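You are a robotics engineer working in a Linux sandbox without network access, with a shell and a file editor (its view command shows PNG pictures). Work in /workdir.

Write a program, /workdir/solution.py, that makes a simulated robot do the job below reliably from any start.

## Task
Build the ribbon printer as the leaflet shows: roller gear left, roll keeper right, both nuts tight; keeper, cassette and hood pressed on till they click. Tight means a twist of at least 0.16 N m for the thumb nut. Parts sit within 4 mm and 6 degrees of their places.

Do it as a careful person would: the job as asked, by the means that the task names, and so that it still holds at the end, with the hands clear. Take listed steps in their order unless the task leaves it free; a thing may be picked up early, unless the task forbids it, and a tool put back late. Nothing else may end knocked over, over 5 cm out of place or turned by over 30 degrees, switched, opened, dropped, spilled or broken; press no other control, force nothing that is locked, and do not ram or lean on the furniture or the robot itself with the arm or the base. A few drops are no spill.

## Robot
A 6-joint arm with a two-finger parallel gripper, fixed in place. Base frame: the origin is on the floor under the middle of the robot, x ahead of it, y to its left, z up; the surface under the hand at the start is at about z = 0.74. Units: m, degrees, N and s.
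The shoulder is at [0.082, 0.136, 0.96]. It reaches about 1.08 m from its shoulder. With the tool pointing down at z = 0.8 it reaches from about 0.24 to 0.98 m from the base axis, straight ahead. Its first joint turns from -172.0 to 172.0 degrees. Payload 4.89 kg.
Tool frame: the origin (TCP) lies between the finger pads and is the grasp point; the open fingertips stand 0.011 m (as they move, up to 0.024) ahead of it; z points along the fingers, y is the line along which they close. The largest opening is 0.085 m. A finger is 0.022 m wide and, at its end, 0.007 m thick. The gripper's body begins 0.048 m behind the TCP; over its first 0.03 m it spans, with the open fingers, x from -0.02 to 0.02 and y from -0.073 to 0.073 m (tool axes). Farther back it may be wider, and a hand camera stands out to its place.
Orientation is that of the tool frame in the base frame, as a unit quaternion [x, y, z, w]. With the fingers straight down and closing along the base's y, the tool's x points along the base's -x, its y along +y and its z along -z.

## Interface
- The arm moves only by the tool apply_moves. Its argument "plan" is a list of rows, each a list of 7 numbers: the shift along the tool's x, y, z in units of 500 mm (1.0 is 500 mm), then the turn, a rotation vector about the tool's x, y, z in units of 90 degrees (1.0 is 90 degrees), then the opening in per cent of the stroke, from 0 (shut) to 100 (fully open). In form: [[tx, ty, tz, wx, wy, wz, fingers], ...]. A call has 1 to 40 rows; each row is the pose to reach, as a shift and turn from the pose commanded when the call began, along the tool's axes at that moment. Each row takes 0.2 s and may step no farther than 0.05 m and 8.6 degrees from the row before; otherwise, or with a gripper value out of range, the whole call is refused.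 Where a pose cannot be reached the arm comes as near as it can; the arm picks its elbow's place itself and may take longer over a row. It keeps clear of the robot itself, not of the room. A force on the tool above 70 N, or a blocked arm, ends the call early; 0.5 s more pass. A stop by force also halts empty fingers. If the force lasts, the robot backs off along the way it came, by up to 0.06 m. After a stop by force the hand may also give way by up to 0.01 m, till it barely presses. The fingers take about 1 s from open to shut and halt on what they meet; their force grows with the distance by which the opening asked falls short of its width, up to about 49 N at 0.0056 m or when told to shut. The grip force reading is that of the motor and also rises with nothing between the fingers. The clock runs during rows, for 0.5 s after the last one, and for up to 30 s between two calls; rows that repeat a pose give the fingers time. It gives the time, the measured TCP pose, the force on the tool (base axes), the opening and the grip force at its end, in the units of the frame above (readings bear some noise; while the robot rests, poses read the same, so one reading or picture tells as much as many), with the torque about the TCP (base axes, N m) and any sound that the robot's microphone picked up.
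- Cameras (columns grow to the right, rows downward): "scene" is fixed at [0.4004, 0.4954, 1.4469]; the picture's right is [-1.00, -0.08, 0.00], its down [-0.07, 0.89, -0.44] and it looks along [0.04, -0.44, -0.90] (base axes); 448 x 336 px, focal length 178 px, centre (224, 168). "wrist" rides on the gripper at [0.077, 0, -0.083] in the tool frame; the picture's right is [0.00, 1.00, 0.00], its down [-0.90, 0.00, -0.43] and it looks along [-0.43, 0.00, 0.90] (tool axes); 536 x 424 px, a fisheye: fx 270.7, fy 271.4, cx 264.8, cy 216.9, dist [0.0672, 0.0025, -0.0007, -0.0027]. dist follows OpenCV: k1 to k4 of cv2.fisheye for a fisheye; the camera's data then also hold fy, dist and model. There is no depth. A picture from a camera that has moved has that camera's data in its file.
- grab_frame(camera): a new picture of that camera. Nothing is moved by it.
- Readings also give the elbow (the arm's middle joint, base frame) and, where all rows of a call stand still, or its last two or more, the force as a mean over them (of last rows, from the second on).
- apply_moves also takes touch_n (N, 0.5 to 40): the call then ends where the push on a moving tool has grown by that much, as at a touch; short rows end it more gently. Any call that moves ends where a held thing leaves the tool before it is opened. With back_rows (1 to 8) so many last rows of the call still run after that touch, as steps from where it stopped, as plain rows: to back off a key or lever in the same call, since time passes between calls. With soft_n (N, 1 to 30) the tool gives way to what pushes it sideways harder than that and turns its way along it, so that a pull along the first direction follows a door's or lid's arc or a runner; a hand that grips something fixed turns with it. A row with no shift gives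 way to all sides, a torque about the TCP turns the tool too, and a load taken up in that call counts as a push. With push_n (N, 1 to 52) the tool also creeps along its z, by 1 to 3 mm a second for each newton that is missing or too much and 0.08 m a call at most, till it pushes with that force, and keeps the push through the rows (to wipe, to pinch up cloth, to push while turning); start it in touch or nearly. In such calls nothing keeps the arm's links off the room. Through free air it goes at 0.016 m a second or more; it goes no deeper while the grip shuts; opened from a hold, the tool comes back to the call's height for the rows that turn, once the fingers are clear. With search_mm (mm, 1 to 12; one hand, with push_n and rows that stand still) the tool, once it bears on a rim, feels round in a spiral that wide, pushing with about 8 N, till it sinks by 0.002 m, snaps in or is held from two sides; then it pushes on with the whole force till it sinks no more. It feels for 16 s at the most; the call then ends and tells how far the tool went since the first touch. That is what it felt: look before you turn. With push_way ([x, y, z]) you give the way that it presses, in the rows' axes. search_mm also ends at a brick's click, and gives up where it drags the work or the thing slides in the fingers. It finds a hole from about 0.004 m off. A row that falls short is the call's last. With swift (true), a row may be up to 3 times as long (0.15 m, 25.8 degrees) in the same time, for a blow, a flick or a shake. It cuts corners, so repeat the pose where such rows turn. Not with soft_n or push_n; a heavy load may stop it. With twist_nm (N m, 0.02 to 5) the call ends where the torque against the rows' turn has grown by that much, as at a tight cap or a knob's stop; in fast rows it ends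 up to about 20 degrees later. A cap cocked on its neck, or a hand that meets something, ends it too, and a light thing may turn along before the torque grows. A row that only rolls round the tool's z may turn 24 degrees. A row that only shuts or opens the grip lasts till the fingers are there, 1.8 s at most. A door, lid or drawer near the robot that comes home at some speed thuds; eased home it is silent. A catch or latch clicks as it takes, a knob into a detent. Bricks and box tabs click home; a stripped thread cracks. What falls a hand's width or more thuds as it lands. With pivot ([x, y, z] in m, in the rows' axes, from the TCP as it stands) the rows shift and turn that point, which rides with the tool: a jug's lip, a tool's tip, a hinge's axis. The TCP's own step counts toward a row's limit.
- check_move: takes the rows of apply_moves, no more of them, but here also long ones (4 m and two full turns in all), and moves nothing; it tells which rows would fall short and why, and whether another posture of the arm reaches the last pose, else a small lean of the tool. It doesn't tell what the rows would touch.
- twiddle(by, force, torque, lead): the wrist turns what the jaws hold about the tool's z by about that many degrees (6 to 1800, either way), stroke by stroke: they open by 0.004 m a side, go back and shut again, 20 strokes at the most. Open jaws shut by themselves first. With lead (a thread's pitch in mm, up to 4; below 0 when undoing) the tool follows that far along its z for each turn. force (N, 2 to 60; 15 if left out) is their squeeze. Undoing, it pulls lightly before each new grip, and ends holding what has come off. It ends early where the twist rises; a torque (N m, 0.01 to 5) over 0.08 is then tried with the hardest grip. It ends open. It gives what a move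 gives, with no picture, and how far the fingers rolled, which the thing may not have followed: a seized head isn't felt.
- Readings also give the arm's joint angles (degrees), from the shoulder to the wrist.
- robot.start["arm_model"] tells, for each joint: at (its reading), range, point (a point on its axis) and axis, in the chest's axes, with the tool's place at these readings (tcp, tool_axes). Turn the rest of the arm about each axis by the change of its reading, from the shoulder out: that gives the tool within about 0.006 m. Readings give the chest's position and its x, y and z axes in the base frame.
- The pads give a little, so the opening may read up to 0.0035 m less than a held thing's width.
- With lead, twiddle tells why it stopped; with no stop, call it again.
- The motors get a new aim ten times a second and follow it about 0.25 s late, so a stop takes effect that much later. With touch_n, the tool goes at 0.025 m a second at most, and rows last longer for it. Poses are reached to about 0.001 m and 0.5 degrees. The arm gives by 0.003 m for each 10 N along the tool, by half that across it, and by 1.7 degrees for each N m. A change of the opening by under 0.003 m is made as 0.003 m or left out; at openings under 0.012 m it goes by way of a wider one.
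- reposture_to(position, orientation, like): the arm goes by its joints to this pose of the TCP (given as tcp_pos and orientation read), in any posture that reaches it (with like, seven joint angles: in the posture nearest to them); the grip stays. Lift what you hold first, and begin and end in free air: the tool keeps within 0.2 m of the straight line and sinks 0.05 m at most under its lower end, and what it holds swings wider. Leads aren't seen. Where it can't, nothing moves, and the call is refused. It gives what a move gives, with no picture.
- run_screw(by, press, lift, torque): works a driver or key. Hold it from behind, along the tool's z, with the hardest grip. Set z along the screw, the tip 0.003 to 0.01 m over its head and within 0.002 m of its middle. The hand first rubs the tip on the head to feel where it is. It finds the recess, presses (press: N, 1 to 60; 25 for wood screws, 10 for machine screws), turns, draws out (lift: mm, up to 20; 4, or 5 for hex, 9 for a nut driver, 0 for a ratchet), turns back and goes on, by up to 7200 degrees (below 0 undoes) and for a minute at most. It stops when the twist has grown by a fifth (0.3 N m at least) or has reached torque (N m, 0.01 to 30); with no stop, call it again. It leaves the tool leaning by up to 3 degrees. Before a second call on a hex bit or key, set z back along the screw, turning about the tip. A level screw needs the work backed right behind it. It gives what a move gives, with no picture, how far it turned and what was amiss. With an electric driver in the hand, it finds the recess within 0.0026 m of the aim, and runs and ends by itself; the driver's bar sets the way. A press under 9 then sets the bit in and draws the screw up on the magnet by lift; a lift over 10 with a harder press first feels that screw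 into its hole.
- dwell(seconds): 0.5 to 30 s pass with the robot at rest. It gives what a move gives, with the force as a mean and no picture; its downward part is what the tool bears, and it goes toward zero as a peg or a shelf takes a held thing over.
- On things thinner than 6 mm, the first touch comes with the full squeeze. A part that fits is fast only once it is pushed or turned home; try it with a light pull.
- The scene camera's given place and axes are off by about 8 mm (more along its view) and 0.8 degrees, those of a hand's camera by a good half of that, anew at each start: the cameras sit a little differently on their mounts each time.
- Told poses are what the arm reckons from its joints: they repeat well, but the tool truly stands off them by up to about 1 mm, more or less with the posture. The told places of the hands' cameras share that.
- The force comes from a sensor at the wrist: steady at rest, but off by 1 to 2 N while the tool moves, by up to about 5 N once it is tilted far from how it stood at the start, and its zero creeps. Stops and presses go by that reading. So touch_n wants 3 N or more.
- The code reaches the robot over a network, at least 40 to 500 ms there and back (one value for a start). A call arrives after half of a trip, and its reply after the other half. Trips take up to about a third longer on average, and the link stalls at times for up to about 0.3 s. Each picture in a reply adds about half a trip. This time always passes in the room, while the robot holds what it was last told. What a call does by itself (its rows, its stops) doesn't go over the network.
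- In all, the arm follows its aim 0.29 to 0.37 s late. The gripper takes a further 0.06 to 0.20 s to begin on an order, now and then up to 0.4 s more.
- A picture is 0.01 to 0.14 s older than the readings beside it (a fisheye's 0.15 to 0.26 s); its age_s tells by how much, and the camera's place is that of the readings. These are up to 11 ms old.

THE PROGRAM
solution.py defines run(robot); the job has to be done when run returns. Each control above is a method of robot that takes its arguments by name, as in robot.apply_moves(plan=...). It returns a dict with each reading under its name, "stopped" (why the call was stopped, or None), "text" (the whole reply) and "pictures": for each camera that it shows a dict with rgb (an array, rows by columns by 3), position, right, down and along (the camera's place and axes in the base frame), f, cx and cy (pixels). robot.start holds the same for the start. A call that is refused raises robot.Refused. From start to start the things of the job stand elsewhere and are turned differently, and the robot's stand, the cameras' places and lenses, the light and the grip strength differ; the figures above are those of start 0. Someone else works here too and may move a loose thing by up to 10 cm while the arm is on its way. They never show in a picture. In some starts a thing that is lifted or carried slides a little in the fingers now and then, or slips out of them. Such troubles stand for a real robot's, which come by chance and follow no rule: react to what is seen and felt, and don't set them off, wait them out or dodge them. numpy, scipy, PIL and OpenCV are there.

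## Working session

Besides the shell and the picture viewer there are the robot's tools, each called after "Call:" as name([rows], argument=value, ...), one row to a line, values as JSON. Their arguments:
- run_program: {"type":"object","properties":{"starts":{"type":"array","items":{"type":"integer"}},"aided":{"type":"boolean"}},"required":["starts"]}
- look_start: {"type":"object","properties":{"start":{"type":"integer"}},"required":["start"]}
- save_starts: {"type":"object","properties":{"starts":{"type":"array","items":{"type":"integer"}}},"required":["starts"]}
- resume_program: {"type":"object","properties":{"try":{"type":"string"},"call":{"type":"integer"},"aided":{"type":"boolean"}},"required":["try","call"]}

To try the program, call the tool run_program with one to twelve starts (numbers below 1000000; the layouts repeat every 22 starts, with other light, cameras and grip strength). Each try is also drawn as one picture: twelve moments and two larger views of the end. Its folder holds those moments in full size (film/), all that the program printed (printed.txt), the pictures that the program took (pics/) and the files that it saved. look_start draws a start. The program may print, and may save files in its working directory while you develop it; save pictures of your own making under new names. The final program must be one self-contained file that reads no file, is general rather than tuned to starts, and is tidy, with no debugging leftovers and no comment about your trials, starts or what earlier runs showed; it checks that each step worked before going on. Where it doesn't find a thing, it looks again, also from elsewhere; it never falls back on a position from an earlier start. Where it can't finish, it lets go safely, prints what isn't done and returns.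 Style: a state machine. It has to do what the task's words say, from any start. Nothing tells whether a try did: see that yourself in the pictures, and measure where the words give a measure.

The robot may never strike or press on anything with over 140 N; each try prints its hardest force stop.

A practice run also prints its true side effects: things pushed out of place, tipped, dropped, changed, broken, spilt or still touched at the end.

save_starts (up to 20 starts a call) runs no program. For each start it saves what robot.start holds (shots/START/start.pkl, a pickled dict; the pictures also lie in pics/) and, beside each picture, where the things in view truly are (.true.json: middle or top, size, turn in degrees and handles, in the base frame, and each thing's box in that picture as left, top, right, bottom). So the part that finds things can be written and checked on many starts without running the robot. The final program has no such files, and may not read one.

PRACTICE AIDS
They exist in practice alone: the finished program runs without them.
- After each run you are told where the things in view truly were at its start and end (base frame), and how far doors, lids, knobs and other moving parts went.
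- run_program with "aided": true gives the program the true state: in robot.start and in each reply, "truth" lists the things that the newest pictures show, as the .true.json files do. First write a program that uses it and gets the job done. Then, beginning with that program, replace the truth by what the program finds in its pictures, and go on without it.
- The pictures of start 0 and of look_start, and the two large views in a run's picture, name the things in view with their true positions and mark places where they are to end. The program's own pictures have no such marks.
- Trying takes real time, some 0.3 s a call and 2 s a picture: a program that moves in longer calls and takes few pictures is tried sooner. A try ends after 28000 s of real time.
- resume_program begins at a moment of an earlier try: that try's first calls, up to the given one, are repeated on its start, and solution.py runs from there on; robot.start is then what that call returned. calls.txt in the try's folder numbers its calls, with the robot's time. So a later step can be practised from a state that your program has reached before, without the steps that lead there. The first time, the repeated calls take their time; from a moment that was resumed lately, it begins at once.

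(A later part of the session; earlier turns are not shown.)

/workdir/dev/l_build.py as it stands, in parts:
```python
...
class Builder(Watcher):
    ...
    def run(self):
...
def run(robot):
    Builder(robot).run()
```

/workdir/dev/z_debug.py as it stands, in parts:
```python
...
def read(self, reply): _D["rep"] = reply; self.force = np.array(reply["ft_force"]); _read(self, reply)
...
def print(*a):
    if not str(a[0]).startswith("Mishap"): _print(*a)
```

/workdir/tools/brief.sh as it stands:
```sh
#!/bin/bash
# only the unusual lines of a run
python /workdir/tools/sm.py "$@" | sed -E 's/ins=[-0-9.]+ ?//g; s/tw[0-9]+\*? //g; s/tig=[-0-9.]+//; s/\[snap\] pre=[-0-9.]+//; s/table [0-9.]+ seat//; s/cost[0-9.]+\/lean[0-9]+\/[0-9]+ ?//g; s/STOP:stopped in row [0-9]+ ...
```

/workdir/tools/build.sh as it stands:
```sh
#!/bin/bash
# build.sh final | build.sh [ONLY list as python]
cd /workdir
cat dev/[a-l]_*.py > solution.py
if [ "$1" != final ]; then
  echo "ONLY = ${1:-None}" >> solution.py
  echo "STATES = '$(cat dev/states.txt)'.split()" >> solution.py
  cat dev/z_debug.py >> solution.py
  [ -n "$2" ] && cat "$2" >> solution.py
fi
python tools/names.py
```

```bash
cd /workdir; cmp solution.py old/final_039.py && echo same; cmp solution.py runs/039_start1011/solution.py && echo same-as-run
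cat > tools/ends.py <<'EOF'
import sys, numpy as np
# rows: start | body x y yaw | roller x y z yaw | head x y z yaw | nut x y z | nut x y z | cassette x y z yaw | spindle x y z | roll x y z | keeper x y z | hood x y z yaw
WANT = dict(roller=(0,-69,31), head=(0,-80.2,50), nutL=(-47,-88,63), nutR=(47,-88,63), cassette=(0,-26,24), spindle=(0,48,44), roll=(0,48,43), keeper=(32,48,44), hood=(0,50.6,70))
for line in sys.stdin:
    if not line.strip(): continue
    f = [[float(x) for x in p.split()] for p in line.split('|')]; bx, by, yaw = f[1]; c, s = np.cos(np.radians(yaw)), np.sin(np.radians(yaw))
    loc = lambda p: np.array([c*(p[0]-bx)+s*(p[1]-by), -s*(p[0]-bx)+c*(p[1]-by), p[2]-740])
    f[4], f[5] = sorted(f[4:6], key=lambda p: loc(p)[0]); out = []
    for (n, w), p in zip(WANT.items(), f[2:]):
        if not p: out.append(f'{n} ?'); continue
        per = 360 if n in ('roller', 'head') else 180
        out.append(f"{n} {np.linalg.norm(loc(p)-w):.1f}" + (f"/{(p[3]-yaw+per/2)%per-per/2:.0f}d" if len(p) > 3 else ''))
    print(int(f[0][0]), ' '.join(out))
EOF
python tools/ends.py <<'EOF'
1011|578 564 15|595 497 771 15|599 486 790 15|646 491 803|555 467 803|584 539 764 -165|565 611 784|565 611 783|596 619 784|564 613 810 -165
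1012|804 257 -47|753 210 771 -47|745 203 790 -47|708 232 803|771 163 803|785 239 764 133|839 289 784|839 289 783|861 266 784|841 291 810 -47
1013|487 653 9|497 585 771 9|499 573 790 9|454 559 803|547 573 803|491 627 764 9|479 700 784|480 700 783|511 705 784|479 703 810 -171
1014|508 478 9|517 409 771 8|519 398 790 8|474 384 803|567 398 803|512 452 764 9|502 525 784|501 525 783|534 530 784|500 528 810 -171
1015|629 -73 84|698 -81 771 84|709 -82 790 84|712 -129 803|722 -35 803|655 -76 764 -95|582 -68 784|582 -68 783|585 -36 784|579 -68 810 -96
1016|534 627 -3|530 558 771 -3|530 547 790 -2|483 541 803|577 537 803|532 601 764 -3|536 675 784|536 675 783|568 674 784|536 677 810 -3
1017|819 -13 -36|778 -69 771 -36|772 -78 790 -36|729 -57 803|805 -112 803|804 -34 764 -36|847 26 784|847 25 783|873 7 784|849 27 810 -36
1018|572 629 -21|547 565 771 -21|544 554 790 -20|585 530 803|497 564 803|563 605 764 159|589 674 784|589 674 783|619 663 784|590 676 810 159
1019|528 648 -176|524 718 771 -176|524 729 790 -177|476 733 803|569 739 803|527 674 764 -176|533 600 784|533 600 783|501 598 784|532 598 810 4
1020|646 383 81|715 373 771 82|726 371 790 81|741 417 803|726 324 803|672 379 764 -99|599 391 784|599 392 783|604 423 784|597 391 810 -99
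1021|771 -305 -95| |691 -298 790 -95|679 -344 803|688 -250 803|745 -303 764 -95|818 -311 784|818 -312 783|815 -343 784|821 -310 810 -96
1022|654 451 -13|639 384 771 -13|637 372 790 -12|681 355 803|589 375 803|649 426 764 167|665 498 784|665 498 783|697 491 784|665 500 810 -13
EOF
sed -n 1,6p runs/039_start1021/calls.txt | cut -c1-250; grep -i -E "twiddle" runs/039_start1021/calls.txt | cut -c1-330; for s in $(seq 1011 1022); do echo -n "$s: "; grep -c -i -E "snap|click" runs/039_start$s/calls.txt; done | tr '\n' ' '
```

```text
same
same-as-run
1011 roller 0.9/0d head 0.6/0d nutL 0.4 nutR 0.2 cassette 0.7/0d spindle 0.9 roll 0.9 keeper 0.6 hood 0.9/0d
1012 roller 0.5/0d head 0.8/0d nutL 0.8 nutR 0.8 cassette 0.3/0d spindle 0.7 roll 0.7 keeper 0.3 hood 0.5/0d
1013 roller 0.8/0d head 1.0/0d nutL 0.4 nutR 0.5 cassette 0.3/0d spindle 0.6 roll 0.7 keeper 0.4 hood 0.1/0d
1014 roller 2.0/-1d head 1.7/-1d nutL 1.4 nutR 1.3 cassette 0.3/0d spindle 1.6 roll 0.7 keeper 1.9 hood 0.1/0d
1015 roller 0.9/0d head 0.7/0d nutL 0.4 nutR 0.7 cassette 0.3/1d spindle 0.7 roll 0.7 keeper 0.4 hood 0.4/0d
1016 roller 0.4/0d head 0.2/1d nutL 0.8 nutR 0.8 cassette 0.6/0d spindle 0.5 roll 0.5 keeper 0.9 hood 0.8/0d
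1017 roller 0.5/0d head 0.2/0d nutL 0.5 nutR 0.3 cassette 0.3/0d spindle 0.3 roll 0.9 keeper 0.1 hood 1.0/0d
1018 roller 0.5/0d head 0.8/1d nutL 0.5 nutR 0.7 cassette 0.4/0d spindle 0.3 roll 0.3 keeper 0.7 hood 0.3/0d
1019 roller 1.4/0d head 1.9/-1d nutL 0.3 nutR 1.1 cassette 0.8/0d spindle 1.7 roll 1.7 keeper 1.6 hood 0.7/0d
1020 roller 1.2/1d head 1.0/0d nutL 1.3 nutR 1.5 cassette 0.3/0d spindle 0.6 roll 1.5 keeper 1.0 hood 1.0/0d
1021 roller ? head 0.1/0d nutL 0.8 nutR 0.3 cassette 0.3/0d spindle 2.0 roll 2.9 keeper 2.2 hood 0.7/-1d
1022 roller 0.6/0d head 1.3/1d nutL 1.0 nutR 1.0 cassette 0.9/0d spindle 0.3 roll 0.3 keeper 1.1 hood 0.5/0d
1 3.0 s apply_moves
2 3.1 s grab_frame
3 26.1 s apply_moves
4 26.3 s grab_frame
5 43.5 s apply_moves
6 43.6 s grab_frame
86 258.8 s twiddle
87 322.3 s twiddle
88 357.8 s twiddle
110 456.5 s twiddle
111 520.3 s twiddle
112 555.9 s twiddle
1011: 0 1012: 0 1013: 0 1014: 0 1015: 0 1016: 0 1017: 0 1018: 0 1019: 0 1020: 0 1021: 0 1022: 0 
```

View /workdir/runs/039_start1021/film.png

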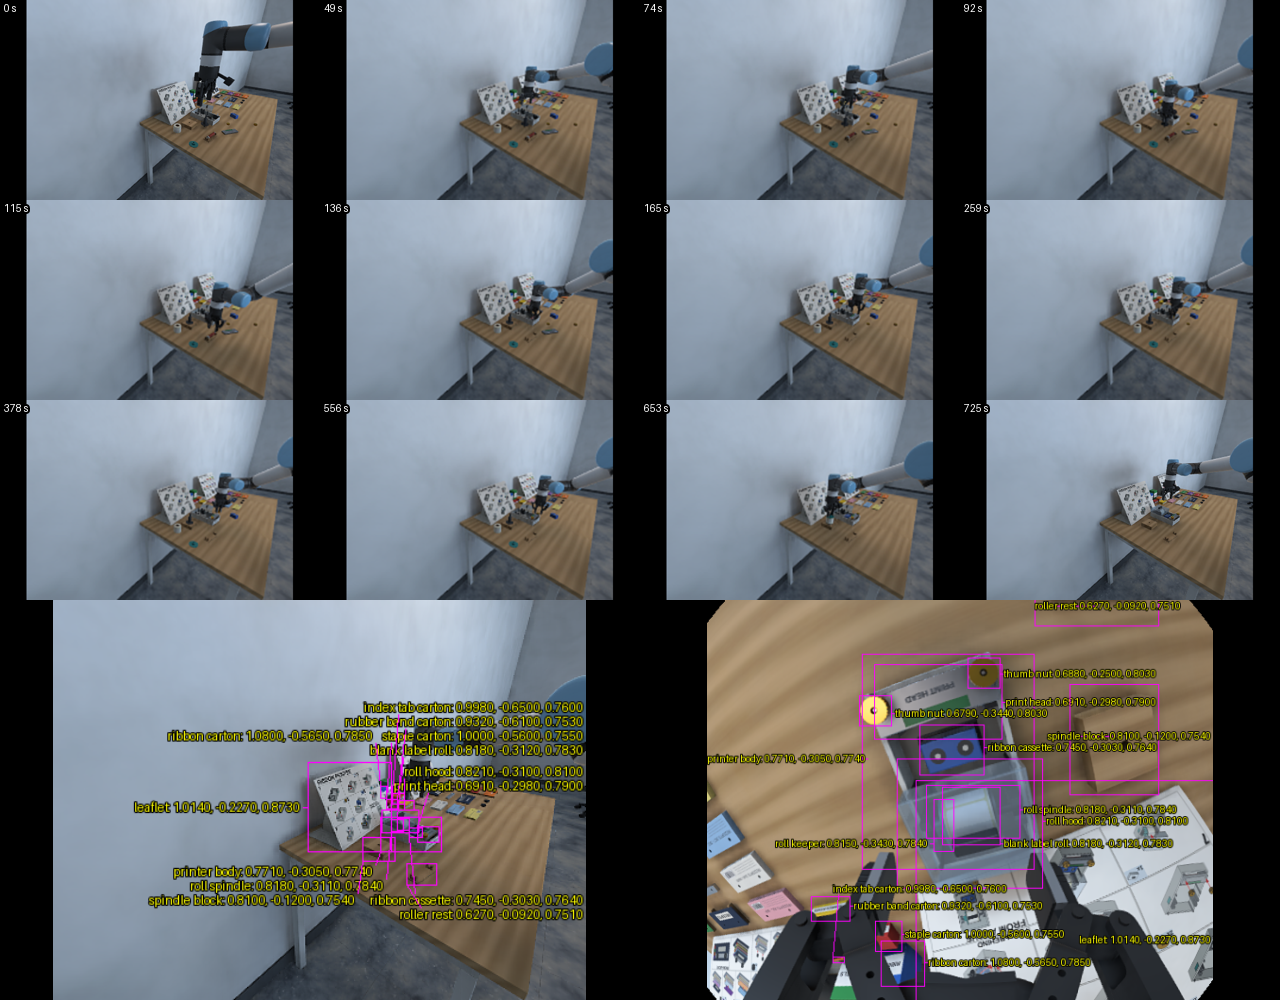

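```bash
cd /workdir; ls runs/039_start1021/pics | grep png | head -40 | tr '\n' ' '; echo; ls runs/039_start1014/pics | grep -c png; python - <<'EOF'
import glob,cv2,numpy as np
def sheet(run,idx,name,cols=6,k=0.5):
    fs=sorted(glob.glob(f'/workdir/runs/{run}/pics/*wrist*.png')); ims=[]
    for i in idx:
        im=cv2.resize(cv2.imread(fs[i]),None,fx=k,fy=k,interpolation=cv2.INTER_AREA); cv2.putText(im,f'{run[-4:]}:{i}',(3,14),0,0.5,(0,255,255),1); ims.append(im)
    while len(ims)%cols: ims.append(ims[0]*0)
    return np.vstack([np.hstack(ims[i:i+cols]) for i in range(0,len(ims),cols)])
cv2.imwrite('/workdir/out/a.png',np.vstack([sheet('039_start1021',range(12,24),'a'),sheet('039_start1014',range(20,32),'b')]))
EOF
```

```text
000_scene.png 000_wrist.png 002_wrist.png 005_wrist.png 008_wrist.png 011_wrist.png 014_wrist.png 017_wrist.png 022_wrist.png 025_wrist.png 028_wrist.png 033_wrist.png 035_wrist.png 038_wrist.png 040_wrist.png 042_wrist.png 047_wrist.png 050_wrist.png 055_wrist.png 057_wrist.png 060_wrist.png 062_wrist.png 067_wrist.png 069_wrist.png 074_wrist.png 076_wrist.png 079_wrist.png 081_wrist.png 086_wrist.png 088_wrist.png 093_wrist.png 095_wrist.png 097_wrist.png 100_wrist.png 102_wrist.png 113_wrist.png 115_wrist.png 119_wrist.png 121_wrist.png 123_wrist.png 
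87
```

View /workdir/out/a.png

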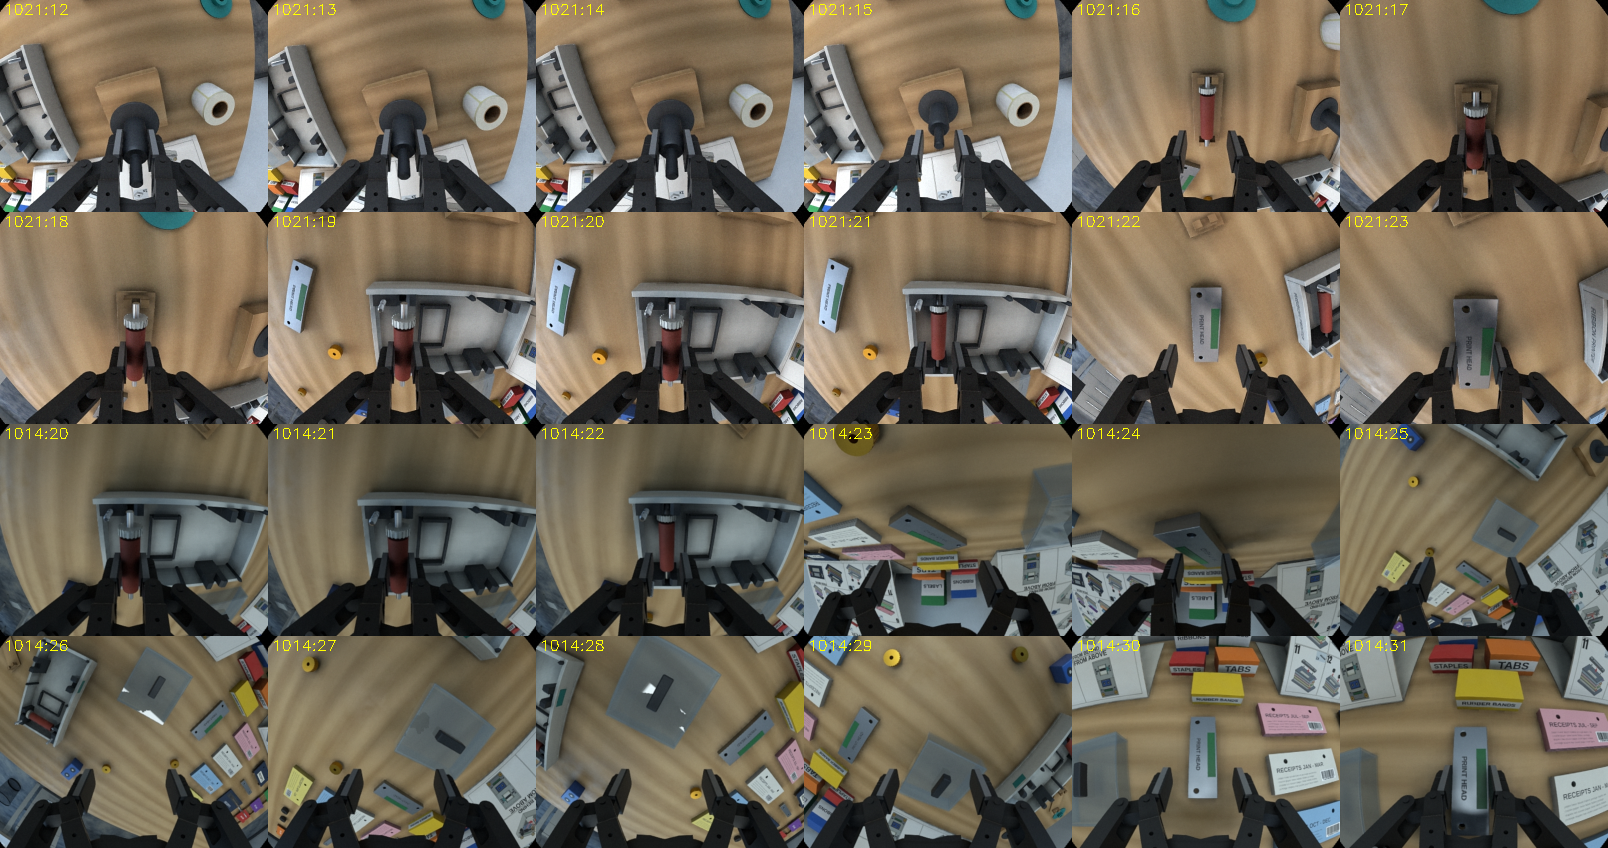

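```bash
cd /workdir; grep -n -i -E "#.*(trial|start [0-9]|earlier|debug|todo:)|open\(|pickle|imwrite|truth|sleep" solution.py | head; python -c "import ast;ast.parse(open('solution.py').read())"; wc -l solution.py; grep -n "print(" solution.py
```

```text
2215 solution.py
1817:                print(f"Mishap: {trouble}.")
2200:        print("Not done:", ", ".join(f"{job.part} on {job.base}" for job in self.todo) or "the last look")
2207:        print("All steps are done.")
2210:                print(f"The last picture doesn't show the {name} in its seat.")
```

Call:
run_program(starts=[1023,1024,1025,1026,1027,1028,1029,1030,1031,1032])

```text
start 1023: the program ran to its end; ended at 1027 s after 270 calls; force stops 0; side effects: none; picture: runs/040_start1023/film.png
truly, at the start (base frame, m): printer body middle [0.386, 0.7, 0.774], turned 7.0 degrees; roll spindle middle [0.07, 0.471, 0.792], turned -172.0 degrees; blank label roll middle [0.109, 0.841, 0.764], turned -57.0 degrees; platen roller middle [0.297, 0.493, 0.759], turned 14.0 degrees; print head middle [0.426, 0.482, 0.745], turned 30.0 degrees; roll keeper middle [0.055, 0.724, 0.747], turned 152.0 degrees; ribbon cassette middle [0.542, 0.509, 0.756], turned -124.0 degrees; roll hood middle [0.623, 0.704, 0.764], turned -77.0 degrees; thumb nut middle [0.713, 0.566, 0.747], turned -80.0 degrees; thumb nut middle [0.647, 0.572, 0.747], turned -13.0 degrees; roller rest middle [0.297, 0.493, 0.751], turned 14.0 degrees; spindle block middle [0.22, 0.71, 0.754], turned 0.0 degrees
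truly, at the end (base frame, m): printer body middle [0.386, 0.699, 0.774], turned 7.0 degrees; roll spindle middle [0.38, 0.747, 0.784], turned -83.0 degrees; blank label roll middle [0.38, 0.747, 0.783], turned -83.0 degrees; platen roller middle [0.394, 0.63, 0.771], turned 7.0 degrees; print head middle [0.396, 0.619, 0.79], turned 8.0 degrees; roll keeper middle [0.412, 0.751, 0.784], turned 97.0 degrees; ribbon cassette middle [0.389, 0.673, 0.764], turned 7.0 degrees; roll hood middle [0.38, 0.749, 0.81], turned -173.0 degrees; thumb nut middle [0.443, 0.618, 0.803], turned -79.0 degrees; thumb nut middle [0.35, 0.606, 0.803], turned -23.0 degrees; leaflet middle [0.38, 0.924, 0.873], turned 0.0 degrees; spindle block middle [0.22, 0.71, 0.754], turned 0.0 degrees; roller rest middle [0.297, 0.493, 0.751], turned 14.0 degrees; staple carton middle [0.66, 0.9, 0.755], turned -6.0 degrees; rubber band carton middle [0.71, 0.832, 0.753], turned -3.0 degrees; ribbon carton middle [0.665, 0.98, 0.785], turned 3.0 degrees
Mishap: the spindle isn't where it was.
Mishap: the spindle isn't where it was.
Mishap: the spindle isn't where it was.
All steps are done.

start 1024: the program ran to its end; ended at 795 s after 213 calls; force stops 0; side effects: none; picture: runs/040_start1024/film.png
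truly, at the start (base frame, m): printer body middle [0.601, 0.588, 0.774], turned 4.0 degrees; roll spindle middle [0.362, 0.783, 0.792], turned -94.0 degrees; blank label roll middle [0.361, 0.665, 0.764], turned 65.0 degrees; platen roller middle [0.456, 0.474, 0.759], turned 12.0 degrees; print head middle [0.856, 0.555, 0.745], turned 170.0 degrees; roll keeper middle [0.235, 0.569, 0.747], turned 18.0 degrees; ribbon cassette middle [0.754, 0.548, 0.756], turned 93.0 degrees; roll hood middle [0.788, 0.694, 0.764], turned 96.0 degrees; roller rest middle [0.456, 0.475, 0.751], turned 12.0 degrees
truly, at the end (base frame, m): printer body middle [0.6, 0.589, 0.774], turned 4.0 degrees; roll spindle middle [0.596, 0.636, 0.784], turned -86.0 degrees; blank label roll middle [0.597, 0.636, 0.783], turned 94.0 degrees; platen roller middle [0.605, 0.519, 0.771], turned 4.0 degrees; print head middle [0.606, 0.508, 0.79], turned 4.0 degrees; roll keeper middle [0.629, 0.638, 0.784], turned -86.0 degrees; ribbon cassette middle [0.602, 0.563, 0.764], turned -176.0 degrees; roll hood middle [0.597, 0.639, 0.81], turned -176.0 degrees; thumb nut middle [0.56, 0.497, 0.803], turned -93.0 degrees; thumb nut middle [0.654, 0.504, 0.803], turned -109.0 degrees; spindle block middle [0.47, 0.71, 0.754], turned 0.0 degrees; roller rest middle [0.456, 0.475, 0.751], turned 12.0 degrees; leaflet middle [0.63, 0.902, 0.873], turned 0.0 degrees
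All steps are done.

start 1025: the program ran to its end; ended at 787 s after 201 calls; force stops 0; side effects: none; picture: runs/040_start1025/film.png
truly, at the start (base frame, m): printer body middle [0.646, 0.561, 0.774], turned -99.0 degrees; roll spindle middle [0.523, 0.602, 0.779], turned 115.0 degrees; blank label roll middle [0.303, 0.602, 0.764], turned 125.0 degrees; platen roller middle [0.417, 0.402, 0.759], turned 22.0 degrees; print head middle [0.68, 0.382, 0.745], turned -94.0 degrees; roll keeper middle [0.284, 0.442, 0.747], turned 77.0 degrees; ribbon cassette middle [0.838, 0.476, 0.756], turned 81.0 degrees; roll hood middle [0.864, 0.601, 0.764], turned 176.0 degrees; thumb nut middle [0.79, 0.251, 0.747], turned -52.0 degrees; thumb nut middle [0.832, 0.309, 0.747], turned 156.0 degrees; spindle block middle [0.427, 0.563, 0.754], turned 12.0 degrees; roller rest middle [0.417, 0.402, 0.751], turned 22.0 degrees
truly, at the end (base frame, m): printer body middle [0.646, 0.561, 0.774], turned -99.0 degrees; roll spindle middle [0.693, 0.554, 0.784], turned 171.0 degrees; blank label roll middle [0.693, 0.555, 0.783], turned 171.0 degrees; platen roller middle [0.577, 0.572, 0.771], turned -99.0 degrees; print head middle [0.566, 0.574, 0.79], turned -99.0 degrees; roll keeper middle [0.688, 0.523, 0.784], turned 171.0 degrees; ribbon cassette middle [0.62, 0.565, 0.764], turned 81.0 degrees; roll hood middle [0.696, 0.553, 0.81], turned -99.0 degrees; thumb nut middle [0.551, 0.528, 0.803], turned -47.0 degrees; thumb nut middle [0.566, 0.621, 0.803], turned -180.0 degrees; spindle block middle [0.426, 0.563, 0.754], turned 12.0 degrees; leaflet middle [0.517, 0.798, 0.873], turned 6.0 degrees; roller rest middle [0.417, 0.403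, 0.751], turned 22.0 degrees; rubber band carton middle [0.91, 0.732, 0.753], turned -3.0 degrees; staple carton middle [0.86, 0.8, 0.755], turned -6.0 degrees; ribbon carton middle [0.865, 0.88, 0.785], turned 3.0 degrees
All steps are done.

start 1026: the program ran to its end; ended at 1138 s after 249 calls; force stops 0; side effects: none; picture: runs/040_start1026/film.png
truly, at the start (base frame, m): printer body middle [0.318, -0.683, 0.774], turned 45.0 degrees; roll spindle middle [0.621, -0.483, 0.792], turned -2.0 degrees; blank label roll middle [0.665, -0.602, 0.764], turned 91.0 degrees; platen roller middle [0.399, -0.507, 0.759], turned -130.0 degrees; print head middle [0.222, -0.869, 0.745], turned -42.0 degrees; roll keeper middle [0.45, -0.566, 0.747], turned 52.0 degrees; ribbon cassette middle [0.217, -0.534, 0.756], turned -120.0 degrees; roll hood middle [0.135, -0.95, 0.764], turned -109.0 degrees; thumb nut middle [0.121, -0.722, 0.747], turned -26.0 degrees; thumb nut middle [-0.006, -0.702, 0.747], turned 53.0 degrees
truly, at the end (base frame, m): printer body middle [0.319, -0.682, 0.774], turned 46.0 degrees; roll spindle middle [0.284, -0.649, 0.784], turned 136.0 degrees; blank label roll middle [0.284, -0.649, 0.783], turned -44.0 degrees; platen roller middle [0.368, -0.73, 0.771], turned 46.0 degrees; print head middle [0.377, -0.739, 0.79], turned 46.0 degrees; roll keeper middle [0.306, -0.626, 0.784], turned -44.0 degrees; ribbon cassette middle [0.338, -0.7, 0.764], turned -134.0 degrees; roll hood middle [0.283, -0.647, 0.81], turned -134.0 degrees; thumb nut middle [0.349, -0.777, 0.803], turned -23.0 degrees; thumb nut middle [0.415, -0.71, 0.803], turned 63.0 degrees; spindle block middle [0.488, -0.657, 0.754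], turned -135.0 degrees; roller rest middle [0.4, -0.507, 0.751], turned -130.0 degrees; leaflet middle [0.506, -0.886, 0.873], turned -140.0 degrees
All steps are done.

start 1027: the program ran to its end; ended at 967 s after 293 calls; force stops 0; side effects: none; picture: runs/040_start1027/film.png
truly, at the start (base frame, m): printer body middle [0.557, 0.508, 0.774], turned 5.0 degrees; roll spindle middle [0.284, 0.715, 0.792], turned 41.0 degrees; blank label roll middle [0.331, 0.584, 0.764], turned -96.0 degrees; platen roller middle [0.408, 0.39, 0.759], turned 12.0 degrees; print head middle [0.59, 0.303, 0.745], turned -55.0 degrees; roll keeper middle [0.309, 0.491, 0.747], turned -142.0 degrees; ribbon cassette middle [0.89, 0.626, 0.756], turned 84.0 degrees; roll hood middle [0.714, 0.421, 0.764], turned 88.0 degrees; thumb nut middle [0.694, 0.527, 0.747], turned 97.0 degrees; thumb nut middle [0.842, 0.393, 0.747], turned 89.0 degrees; roller rest middle [0.408, 0.39, 0.751], turned 12.0 degrees; spindle block middle [0.42, 0.61, 0.754], turned 0.0 degrees
truly, at the end (base frame, m): printer body middle [0.557, 0.507, 0.774], turned 5.0 degrees; roll spindle middle [0.553, 0.555, 0.784], turned -85.0 degrees; blank label roll middle [0.553, 0.555, 0.783], turned -85.0 degrees; platen roller middle [0.562, 0.439, 0.771], turned 5.0 degrees; print head middle [0.563, 0.427, 0.79], turned 5.0 degrees; roll keeper middle [0.585, 0.558, 0.784], turned 95.0 degrees; ribbon cassette middle [0.559, 0.481, 0.764], turned -175.0 degrees; roll hood middle [0.552, 0.558, 0.81], turned 5.0 degrees; thumb nut middle [0.611, 0.424, 0.803], turned 71.0 degrees; thumb nut middle [0.518, 0.415, 0.803], turned 161.0 degrees; spindle block middle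 [0.42, 0.61, 0.754], turned 0.0 degrees; roller rest middle [0.408, 0.39, 0.751], turned 12.0 degrees; leaflet middle [0.565, 0.804, 0.873], turned 3.0 degrees
Mishap: the arm was stopped on its way (stopped in row 9: the held thing left the tool; the commanded pose is now the measured one).
Mishap: the reel doesn't show well in the fingers.
Mishap: the reel doesn't show well in the fingers.
Mishap: the reel doesn't show well in the fingers.
All steps are done.

start 1028: the program ran to its end; ended at 863 s after 241 calls; force stops 0; side effects: none; picture: runs/040_start1028/film.png
truly, at the start (base frame, m): printer body middle [0.546, 0.592, 0.774], turned 25.0 degrees; roll spindle middle [0.293, 0.724, 0.76], turned 180.0 degrees; blank label roll middle [0.231, 0.801, 0.764], turned -41.0 degrees; platen roller middle [0.36, 0.454, 0.759], turned 0.0 degrees; print head middle [0.46, 0.391, 0.745], turned 0.0 degrees; roll keeper middle [0.212, 0.673, 0.747], turned 83.0 degrees; ribbon cassette middle [0.748, 0.565, 0.756], turned 12.0 degrees; roll hood middle [0.727, 0.684, 0.764], turned 172.0 degrees; thumb nut middle [0.675, 0.478, 0.747], turned -85.0 degrees; thumb nut middle [0.706, 0.334, 0.747], turned -5.0 degrees
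truly, at the end (base frame, m): printer body middle [0.546, 0.592, 0.774], turned 25.0 degrees; roll spindle middle [0.525, 0.635, 0.784], turned 115.0 degrees; blank label roll middle [0.525, 0.636, 0.783], turned -65.0 degrees; platen roller middle [0.575, 0.53, 0.771], turned 25.0 degrees; print head middle [0.579, 0.519, 0.79], turned 25.0 degrees; roll keeper middle [0.554, 0.649, 0.784], turned 115.0 degrees; ribbon cassette middle [0.557, 0.568, 0.764], turned 25.0 degrees; roll hood middle [0.524, 0.638, 0.81], turned -155.0 degrees; thumb nut middle [0.541, 0.492, 0.803], turned -61.0 degrees; thumb nut middle [0.626, 0.532, 0.803], turned -15.0 degrees; spindle block middle [0.352, 0.589, 0.754], turned 30.0 degrees; leaflet middle [0.53, 0.873, 0.873], turned 0.0 degrees; roller rest middle [0.36, 0.455, 0.751], turned 0.0 degrees; rubber band carton middle [0.86, 0.782, 0.753], turned -3.0 degrees; staple carton middle [0.81, 0.85, 0.755], turned -6.0 degrees
All steps are done.

start 1029: the program ran to its end; ended at 886 s after 260 calls; force stops 0; side effects: none; picture: runs/040_start1029/film.png
truly, at the start (base frame, m): printer body middle [0.571, 0.567, 0.774], turned -1.0 degrees; roll spindle middle [0.429, 0.437, 0.792], turned -25.0 degrees; blank label roll middle [0.303, 0.74, 0.764], turned -67.0 degrees; platen roller middle [0.421, 0.515, 0.759], turned 4.0 degrees; print head middle [0.562, 0.407, 0.745], turned -20.0 degrees; roll keeper middle [0.285, 0.527, 0.747], turned 141.0 degrees; ribbon cassette middle [0.759, 0.477, 0.756], turned -50.0 degrees; roll hood middle [0.755, 0.634, 0.764], turned 7.0 degrees; thumb nut middle [0.835, 0.355, 0.747], turned -119.0 degrees
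truly, at the end (base frame, m): printer body middle [0.571, 0.568, 0.774], turned -1.0 degrees; roll spindle middle [0.572, 0.615, 0.784], turned -91.0 degrees; blank label roll middle [0.572, 0.615, 0.783], turned -91.0 degrees; platen roller middle [0.57, 0.498, 0.771], turned -1.0 degrees; print head middle [0.57, 0.487, 0.79], turned -1.0 degrees; roll keeper middle [0.604, 0.615, 0.784], turned 89.0 degrees; ribbon cassette middle [0.571, 0.542, 0.764], turned -1.0 degrees; roll hood middle [0.572, 0.618, 0.81], turned -1.0 degrees; thumb nut middle [0.617, 0.479, 0.803], turned -146.0 degrees; thumb nut middle [0.523, 0.48, 0.803], turned -174.0 degrees; spindle block middle [0.422, 0.611, 0.754], turned -4.0 degrees; roller rest middle [0.421, 0.517, 0.751], turned 4.0 degrees; leaflet middle [0.58, 0.823, 0.873], turned 0.0 degrees; staple carton middle [0.86, 0.8, 0.755], turned -6.0 degrees; rubber band carton middle [0.91, 0.732, 0.753], turned -3.0 degrees
Mishap: the arm was stopped on its way (stopped in row 1: the held thing left the tool; the commanded pose is now the measured one).
Mishap: the arm was stopped on its way (stopped in row 13: the held thing left the tool; the commanded pose is now the measured one).
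All steps are done.

start 1030: the program ran to its end; ended at 844 s after 206 calls; force stops 0; side effects: none; picture: runs/040_start1030/film.png
truly, at the start (base frame, m): printer body middle [0.65, 0.254, 0.774], turned -157.0 degrees; roll spindle middle [0.447, 0.489, 0.796], turned 9.0 degrees; blank label roll middle [0.338, 0.606, 0.764], turned 157.0 degrees; platen roller middle [0.452, 0.3, 0.759], turned 20.0 degrees; print head middle [0.579, 0.464, 0.745], turned 135.0 degrees; roll keeper middle [0.31, 0.426, 0.747], turned -92.0 degrees; ribbon cassette middle [0.927, 0.427, 0.756], turned 36.0 degrees; roll hood middle [0.8, 0.488, 0.764], turned -155.0 degrees; thumb nut middle [0.836, 0.144, 0.747], turned -176.0 degrees; spindle block middle [0.447, 0.489, 0.754], turned 9.0 degrees; roller rest middle [0.452, 0.3, 0.751], turned 20.0 degrees
truly, at the end (base frame, m): printer body middle [0.65, 0.254, 0.774], turned -157.0 degrees; roll spindle middle [0.67, 0.21, 0.784], turned -67.0 degrees; blank label roll middle [0.67, 0.21, 0.783], turned 113.0 degrees; platen roller middle [0.624, 0.318, 0.771], turned -157.0 degrees; print head middle [0.619, 0.328, 0.79], turned -157.0 degrees; roll keeper middle [0.641, 0.198, 0.784], turned -67.0 degrees; ribbon cassette middle [0.64, 0.278, 0.764], turned -157.0 degrees; roll hood middle [0.67, 0.208, 0.81], turned -157.0 degrees; thumb nut middle [0.659, 0.354, 0.803], turned 38.0 degrees; thumb nut middle [0.573, 0.317, 0.803], turned -164.0 degrees; roller rest middle [0.452, 0.301, 0.751], turned 20.0 degrees; spindle block middle [0.447, 0.489, 0.754], turned 9.0 degrees
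All steps are done.

start 1031: the program ran to its end; ended at 841 s after 214 calls; force stops 0; side effects: none; picture: runs/040_start1031/film.png
truly, at the start (base frame, m): printer body middle [0.647, -0.148, 0.774], turned -101.0 degrees; roll spindle middle [0.445, -0.074, 0.792], turned 71.0 degrees; blank label roll middle [0.855, 0.142, 0.764], turned -94.0 degrees; platen roller middle [0.645, 0.044, 0.759], turned -112.0 degrees; print head middle [0.472, -0.452, 0.745], turned 92.0 degrees; roll keeper middle [0.624, 0.201, 0.747], turned 48.0 degrees; ribbon cassette middle [0.773, -0.467, 0.756], turned -92.0 degrees; roll hood middle [0.691, -0.319, 0.764], turned -19.0 degrees; thumb nut middle [0.462, -0.252, 0.747], turned 139.0 degrees; thumb nut middle [0.564, -0.4, 0.747], turned -109.0 degrees
truly, at the end (base frame, m): printer body middle [0.647, -0.148, 0.774], turned -101.0 degrees; roll spindle middle [0.694, -0.157, 0.784], turned -11.0 degrees; blank label roll middle [0.694, -0.158, 0.783], turned 169.0 degrees; print head middle [0.569, -0.132, 0.79], turned -101.0 degrees; roll keeper middle [0.688, -0.189, 0.784], turned -11.0 degrees; ribbon cassette middle [0.621, -0.143, 0.764], turned -101.0 degrees; roll hood middle [0.696, -0.157, 0.81], turned -101.0 degrees; thumb nut middle [0.57, -0.084, 0.803], turned 146.0 degrees; thumb nut middle [0.551, -0.176, 0.803], turned -123.0 degrees; roller rest middle [0.646, 0.043, 0.751], turned -112.0 degrees; spindle block middle [0.76, 0.03, 0.754], turned -90.0 degrees; leaflet middle [0.933, -0.119, 0.873], turned -92.0 degrees; rubber band carton middle [0.882, -0.46, 0.753], turned -93.0 degrees; staple carton middle [0.95, -0.41, 0.755], turned -96.0 degrees
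All steps are done.

start 1032: the program ran to its end; ended at 849 s after 240 calls; force stops 0; side effects: none; picture: runs/040_start1032/film.png
truly, at the start (base frame, m): printer body middle [0.519, 0.6, 0.774], turned 2.0 degrees; roll spindle middle [0.537, 0.371, 0.792], turned -170.0 degrees; blank label roll middle [0.233, 0.673, 0.764], turned -122.0 degrees; platen roller middle [0.311, 0.53, 0.759], turned -9.0 degrees; print head middle [0.656, 0.526, 0.745], turned 1.0 degrees; roll keeper middle [0.208, 0.538, 0.747], turned -1.0 degrees; ribbon cassette middle [0.672, 0.675, 0.756], turned 135.0 degrees; roll hood middle [0.827, 0.369, 0.764], turned -99.0 degrees; thumb nut middle [0.607, 0.397, 0.747], turned -154.0 degrees
truly, at the end (base frame, m): printer body middle [0.519, 0.6, 0.774], turned 2.0 degrees; roll spindle middle [0.518, 0.648, 0.784], turned -88.0 degrees; blank label roll middle [0.518, 0.648, 0.783], turned -88.0 degrees; platen roller middle [0.52, 0.531, 0.771], turned 2.0 degrees; print head middle [0.521, 0.519, 0.79], turned 2.0 degrees; roll keeper middle [0.55, 0.649, 0.784], turned -88.0 degrees; ribbon cassette middle [0.519, 0.574, 0.764], turned -178.0 degrees; roll hood middle [0.517, 0.65, 0.81], turned -178.0 degrees; thumb nut middle [0.474, 0.51, 0.803], turned -170.0 degrees; thumb nut middle [0.568, 0.513, 0.803], turned 6.0 degrees; spindle block middle [0.371, 0.66, 0.754], turned 0.0 degrees; leaflet middle [0.541, 0.836, 0.873], turned 2.0 degrees; roller rest middle [0.311, 0.529, 0.751], turned -9.0 degrees; staple carton middle [0.81, 0.85, 0.755], turned -6.0 degrees; rubber band carton middle [0.86, 0.782, 0.753], turned -3.0 degrees
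Mishap: the arm was stopped on its way (stopped in row 7: the held thing left the tool; the commanded pose is now the measured one).
Mishap: the nut 2 didn't come up.
All steps are done.
```

```bash
cd /workdir; cmp solution.py runs/040_start1032/solution.py && echo same-as-run
python tools/ends.py <<'EOF'
1023|386 699 7|394 630 771 7|396 619 790 8|443 618 803|350 606 803|389 673 764 7|380 747 784|380 747 783|412 751 784|380 749 810 -173
1024|600 589 4|605 519 771 4|606 508 790 4|560 497 803|654 504 803|602 563 764 -176|596 636 784|597 636 783|629 638 784|597 639 810 -176
1025|646 561 -99|577 572 771 -99|566 574 790 -99|551 528 803|566 621 803|620 565 764 81|693 554 784|693 555 783|688 523 784|696 553 810 -99
1026|319 -682 46|368 -730 771 46|377 -739 790 46|349 -777 803|415 -710 803|338 -700 764 -134|284 -649 784|284 -649 783|306 -626 784|283 -647 810 -134
1027|557 507 5|562 439 771 5|563 427 790 5|611 424 803|518 415 803|559 481 764 -175|553 555 784|553 555 783|585 558 784|552 558 810 5
1028|546 592 25|575 530 771 25|579 519 790 25|541 492 803|626 532 803|557 568 764 25|525 635 784|525 636 783|554 649 784|524 638 810 -155
1029|571 568 -1|570 498 771 -1|570 487 790 -1|617 479 803|523 480 803|571 542 764 -1|572 615 784|572 615 783|604 615 784|572 618 810 -1
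1030|650 254 -157|624 318 771 -157|619 328 790 -157|659 354 803|573 317 803|640 278 764 -157|670 210 784|670 210 783|641 198 784|670 208 810 -157
1031|647 -148 -101| |569 -132 790 -101|570 -84 803|551 -176 803|621 -143 764 -101|694 -157 784|694 -158 783|688 -189 784|696 -157 810 -101
1032|519 600 2|520 531 771 2|521 519 790 2|474 510 803|568 513 803|519 574 764 -178|518 648 784|518 648 783|550 649 784|517 650 810 -178
EOF
python - <<'EOF'
import glob,cv2,numpy as np
def sheet(run,idx,cols=8,k=0.37):
    fs=sorted(glob.glob(f'/workdir/runs/{run}/pics/*wrist*.png')); ims=[]; print(run,len(fs))
    for i in idx:
        im=cv2.resize(cv2.imread(fs[i]),None,fx=k,fy=k,interpolation=cv2.INTER_AREA); cv2.putText(im,f'{run[-4:]}:{i%len(fs)}',(3,14),0,0.5,(0,255,255),1); ims.append(im)
    while len(ims)%cols: ims.append(ims[0]*0)
    return np.vstack([np.hstack(ims[i:i+cols]) for i in range(0,len(ims),cols)])
cv2.imwrite('/workdir/out/a.png',np.vstack([sheet('040_start1023',range(9,25)),sheet('040_start1027',range(-32,-8)),sheet('040_start1031',range(17,25))]))
EOF
```

```text
same-as-run
1023 roller 0.7/0d head 0.5/1d nutL 0.1 nutR 0.7 cassette 0.3/0d spindle 0.4 roll 0.4 keeper 0.5 hood 0.3/0d
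1024 roller 1.2/0d head 1.1/0d nutL 1.2 nutR 1.1 cassette 0.2/0d spindle 1.1 roll 0.9 keeper 1.2 hood 0.7/0d
1025 roller 0.9/0d head 0.9/0d nutL 0.5 nutR 0.8 cassette 0.3/0d spindle 0.7 roll 1.6 keeper 1.2 hood 0.1/0d
1026 roller 0.6/0d head 1.3/0d nutL 0.7 nutR 0.7 cassette 0.3/0d spindle 0.6 roll 0.6 keeper 0.8 hood 0.4/0d
1027 roller 1.3/0d head 1.0/0d nutL 0.3 nutR 0.8 cassette 0.3/0d spindle 0.3 roll 0.3 keeper 0.5 hood 0.8/0d
1028 roller 0.6/0d head 0.9/0d nutL 0.6 nutR 0.2 cassette 0.4/0d spindle 0.9 roll 0.9 keeper 0.7 hood 0.6/0d
1029 roller 1.0/0d head 0.9/0d nutL 1.0 nutR 0.6 cassette 0.5/0d spindle 1.0 roll 1.0 keeper 0.5 hood 0.6/0d
1030 roller 1.1/0d head 0.4/0d nutL 0.6 nutR 0.7 cassette 0.2/0d spindle 1.3 roll 1.3 keeper 1.8 hood 0.6/0d
1031 roller ? head 1.0/0d nutL 1.1 nutR 1.5 cassette 0.5/0d spindle 0.2 roll 0.8 keeper 0.4 hood 0.9/0d
1032 roller 1.4/0d head 1.2/0d nutL 1.2 nutR 1.3 cassette 0.9/0d spindle 0.7 roll 0.7 keeper 0.7 hood 0.6/0d
040_start1023 102
040_start1027 109
040_start1031 79
```

View /workdir/out/a.png

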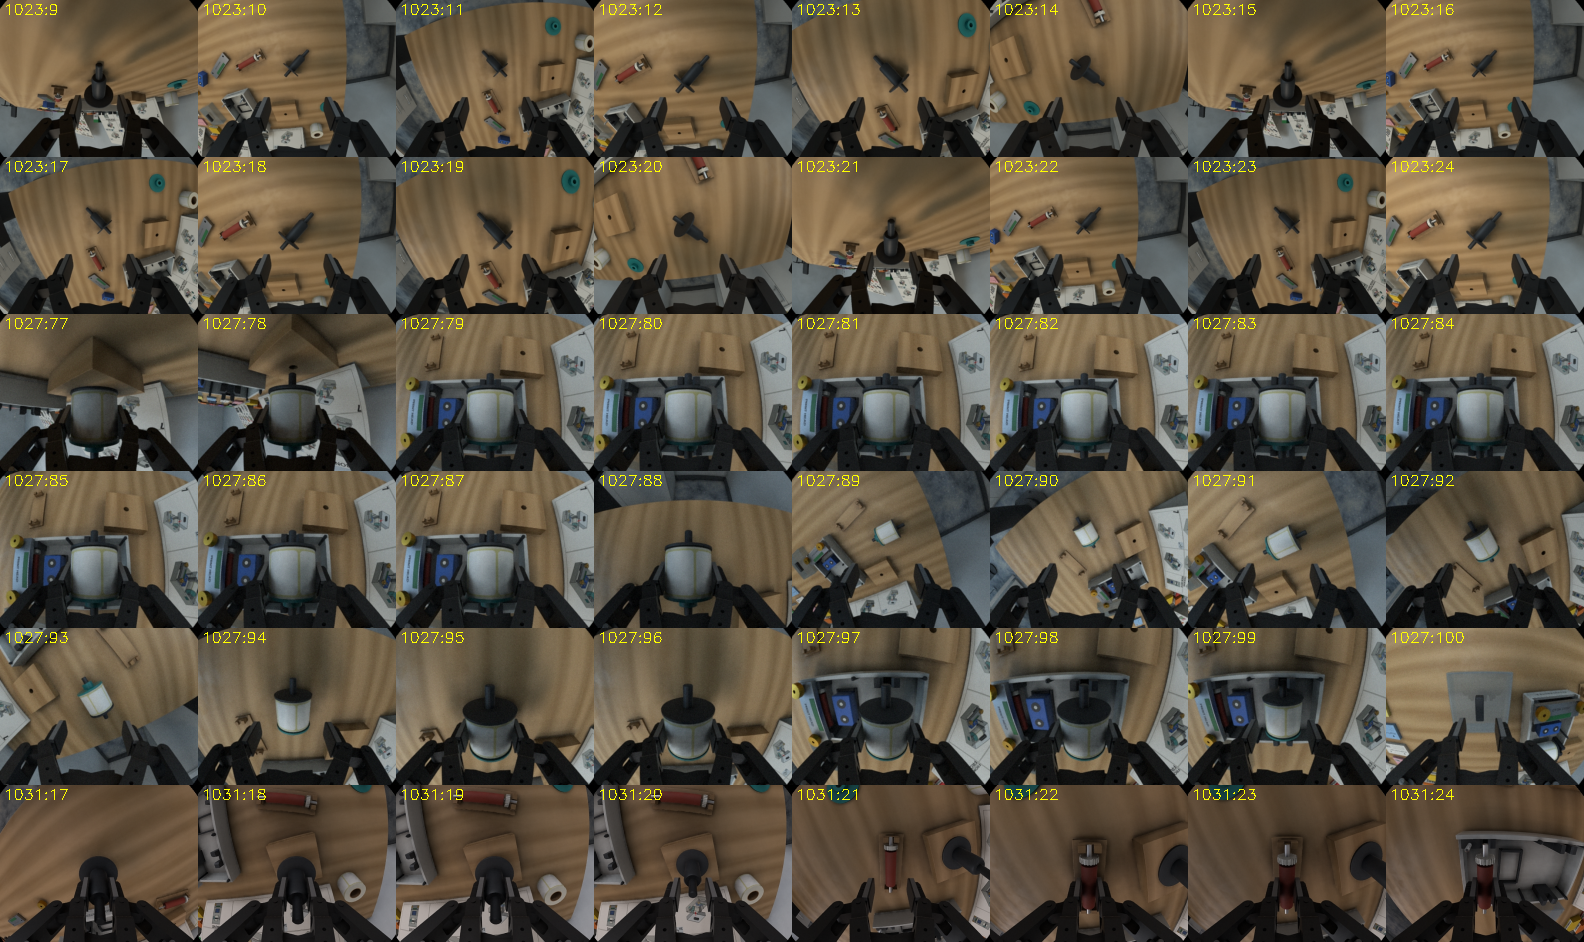

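```bash
cd /workdir; tools/build.sh None
```

```text
(no output)
```

Call:
run_program(starts=[1023,1027], aided=true)

```text
start 1023: the program ran to its end; ended at 809 s after 244 calls; force stops 0; side effects: none; picture: runs/041_start1023/film.png
truly, at the start (base frame, m): printer body middle [0.386, 0.7, 0.774], turned 7.0 degrees; roll spindle middle [0.07, 0.471, 0.792], turned -172.0 degrees; blank label roll middle [0.109, 0.841, 0.764], turned -57.0 degrees; platen roller middle [0.297, 0.493, 0.759], turned 14.0 degrees; print head middle [0.426, 0.482, 0.745], turned 30.0 degrees; roll keeper middle [0.055, 0.724, 0.747], turned 152.0 degrees; ribbon cassette middle [0.542, 0.509, 0.756], turned -124.0 degrees; roll hood middle [0.623, 0.704, 0.764], turned -77.0 degrees; thumb nut middle [0.713, 0.566, 0.747], turned -80.0 degrees; thumb nut middle [0.647, 0.572, 0.747], turned -13.0 degrees; roller rest middle [0.297, 0.493, 0.751], turned 14.0 degrees; spindle block middle [0.22, 0.71, 0.754], turned 0.0 degrees
truly, at the end (base frame, m): printer body middle [0.386, 0.699, 0.774], turned 7.0 degrees; roll spindle middle [0.378, 0.747, 0.784], turned 97.0 degrees; blank label roll middle [0.378, 0.747, 0.783], turned -83.0 degrees; platen roller middle [0.394, 0.63, 0.771], turned 7.0 degrees; print head middle [0.395, 0.619, 0.79], turned 7.0 degrees; roll keeper middle [0.41, 0.751, 0.784], turned 97.0 degrees; ribbon cassette middle [0.389, 0.673, 0.764], turned 7.0 degrees; roll hood middle [0.379, 0.749, 0.81], turned -173.0 degrees; thumb nut middle [0.443, 0.618, 0.803], turned -80.0 degrees; thumb nut middle [0.35, 0.606, 0.803], turned -18.0 degrees; leaflet middle [0.38, 0.924, 0.873], turned 0.0 degrees; spindle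 block middle [0.22, 0.71, 0.754], turned 0.0 degrees; roller rest middle [0.297, 0.493, 0.751], turned 14.0 degrees; staple carton middle [0.66, 0.9, 0.755], turned -6.0 degrees; rubber band carton middle [0.71, 0.832, 0.753], turned -3.0 degrees; ribbon carton middle [0.665, 0.98, 0.785], turned 3.0 degrees
All steps are done.

start 1027: the program ran to its end; ended at 907 s after 246 calls; force stops 0; side effects: none; picture: runs/041_start1027/film.png
truly, at the start (base frame, m): printer body middle [0.557, 0.508, 0.774], turned 5.0 degrees; roll spindle middle [0.284, 0.715, 0.792], turned 41.0 degrees; blank label roll middle [0.331, 0.584, 0.764], turned -96.0 degrees; platen roller middle [0.408, 0.39, 0.759], turned 12.0 degrees; print head middle [0.59, 0.303, 0.745], turned -55.0 degrees; roll keeper middle [0.309, 0.491, 0.747], turned -142.0 degrees; ribbon cassette middle [0.89, 0.626, 0.756], turned 84.0 degrees; roll hood middle [0.714, 0.421, 0.764], turned 88.0 degrees; thumb nut middle [0.694, 0.527, 0.747], turned 97.0 degrees; thumb nut middle [0.842, 0.393, 0.747], turned 89.0 degrees; roller rest middle [0.408, 0.39, 0.751], turned 12.0 degrees; spindle block middle [0.42, 0.61, 0.754], turned 0.0 degrees
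truly, at the end (base frame, m): printer body middle [0.557, 0.507, 0.774], turned 5.0 degrees; roll spindle middle [0.552, 0.556, 0.784], turned -85.0 degrees; blank label roll middle [0.553, 0.556, 0.783], turned -85.0 degrees; platen roller middle [0.561, 0.439, 0.771], turned 5.0 degrees; print head middle [0.563, 0.428, 0.79], turned 5.0 degrees; roll keeper middle [0.584, 0.559, 0.784], turned 95.0 degrees; ribbon cassette middle [0.559, 0.482, 0.764], turned -175.0 degrees; roll hood middle [0.552, 0.558, 0.81], turned 5.0 degrees; thumb nut middle [0.517, 0.416, 0.803], turned 85.0 degrees; thumb nut middle [0.611, 0.424, 0.803], turned 71.0 degrees; spindle block middle [0.42, 0.61, 0.754], turned 0.0 degrees; roller rest middle [0.408, 0.391, 0.751], turned 12.0 degrees; leaflet middle [0.565, 0.804, 0.873], turned 3.0 degrees
All steps are done.
```

```bash
cd /workdir; cp old/final_039.py solution.py; tools/brief.sh 041 | cut -c1-380
```

```text
== 041_start1023
   spindle {sweep 2}  [80.3 -1.9 -86.2]  
   cassette SPIRAL 
   roll rea[46]:roll=0.79/3.4mm 
   hood rea[66]:hood=0.00/0.0mm G[70]2.1mm/1.6 {!! 71 the hood didn't go home} <recover> G[73]2.4mm/1.1 {!! 74 the hood didn't go home} <recover> G[75]2.2mm/0.2 <put_aside> <set_down> G[76]8.3mm/8.2 
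== 041_start1027
   spindle {sweep 4 cassette=0.36}  [72.8 4.2 -85.8] {ex 9 True up[0.00 0.00 1.00] z16 flat 0.83 free 0.00}  
   head the held thing left the tool {DROP 26} <recover> {search head 26} {ex 31 True up[0.00 0.00 1.00] z5 flat 0.70 free 0.71} {found 31} cpu-plan52 
   cassette /fetchup1.0 <set_down> 
```

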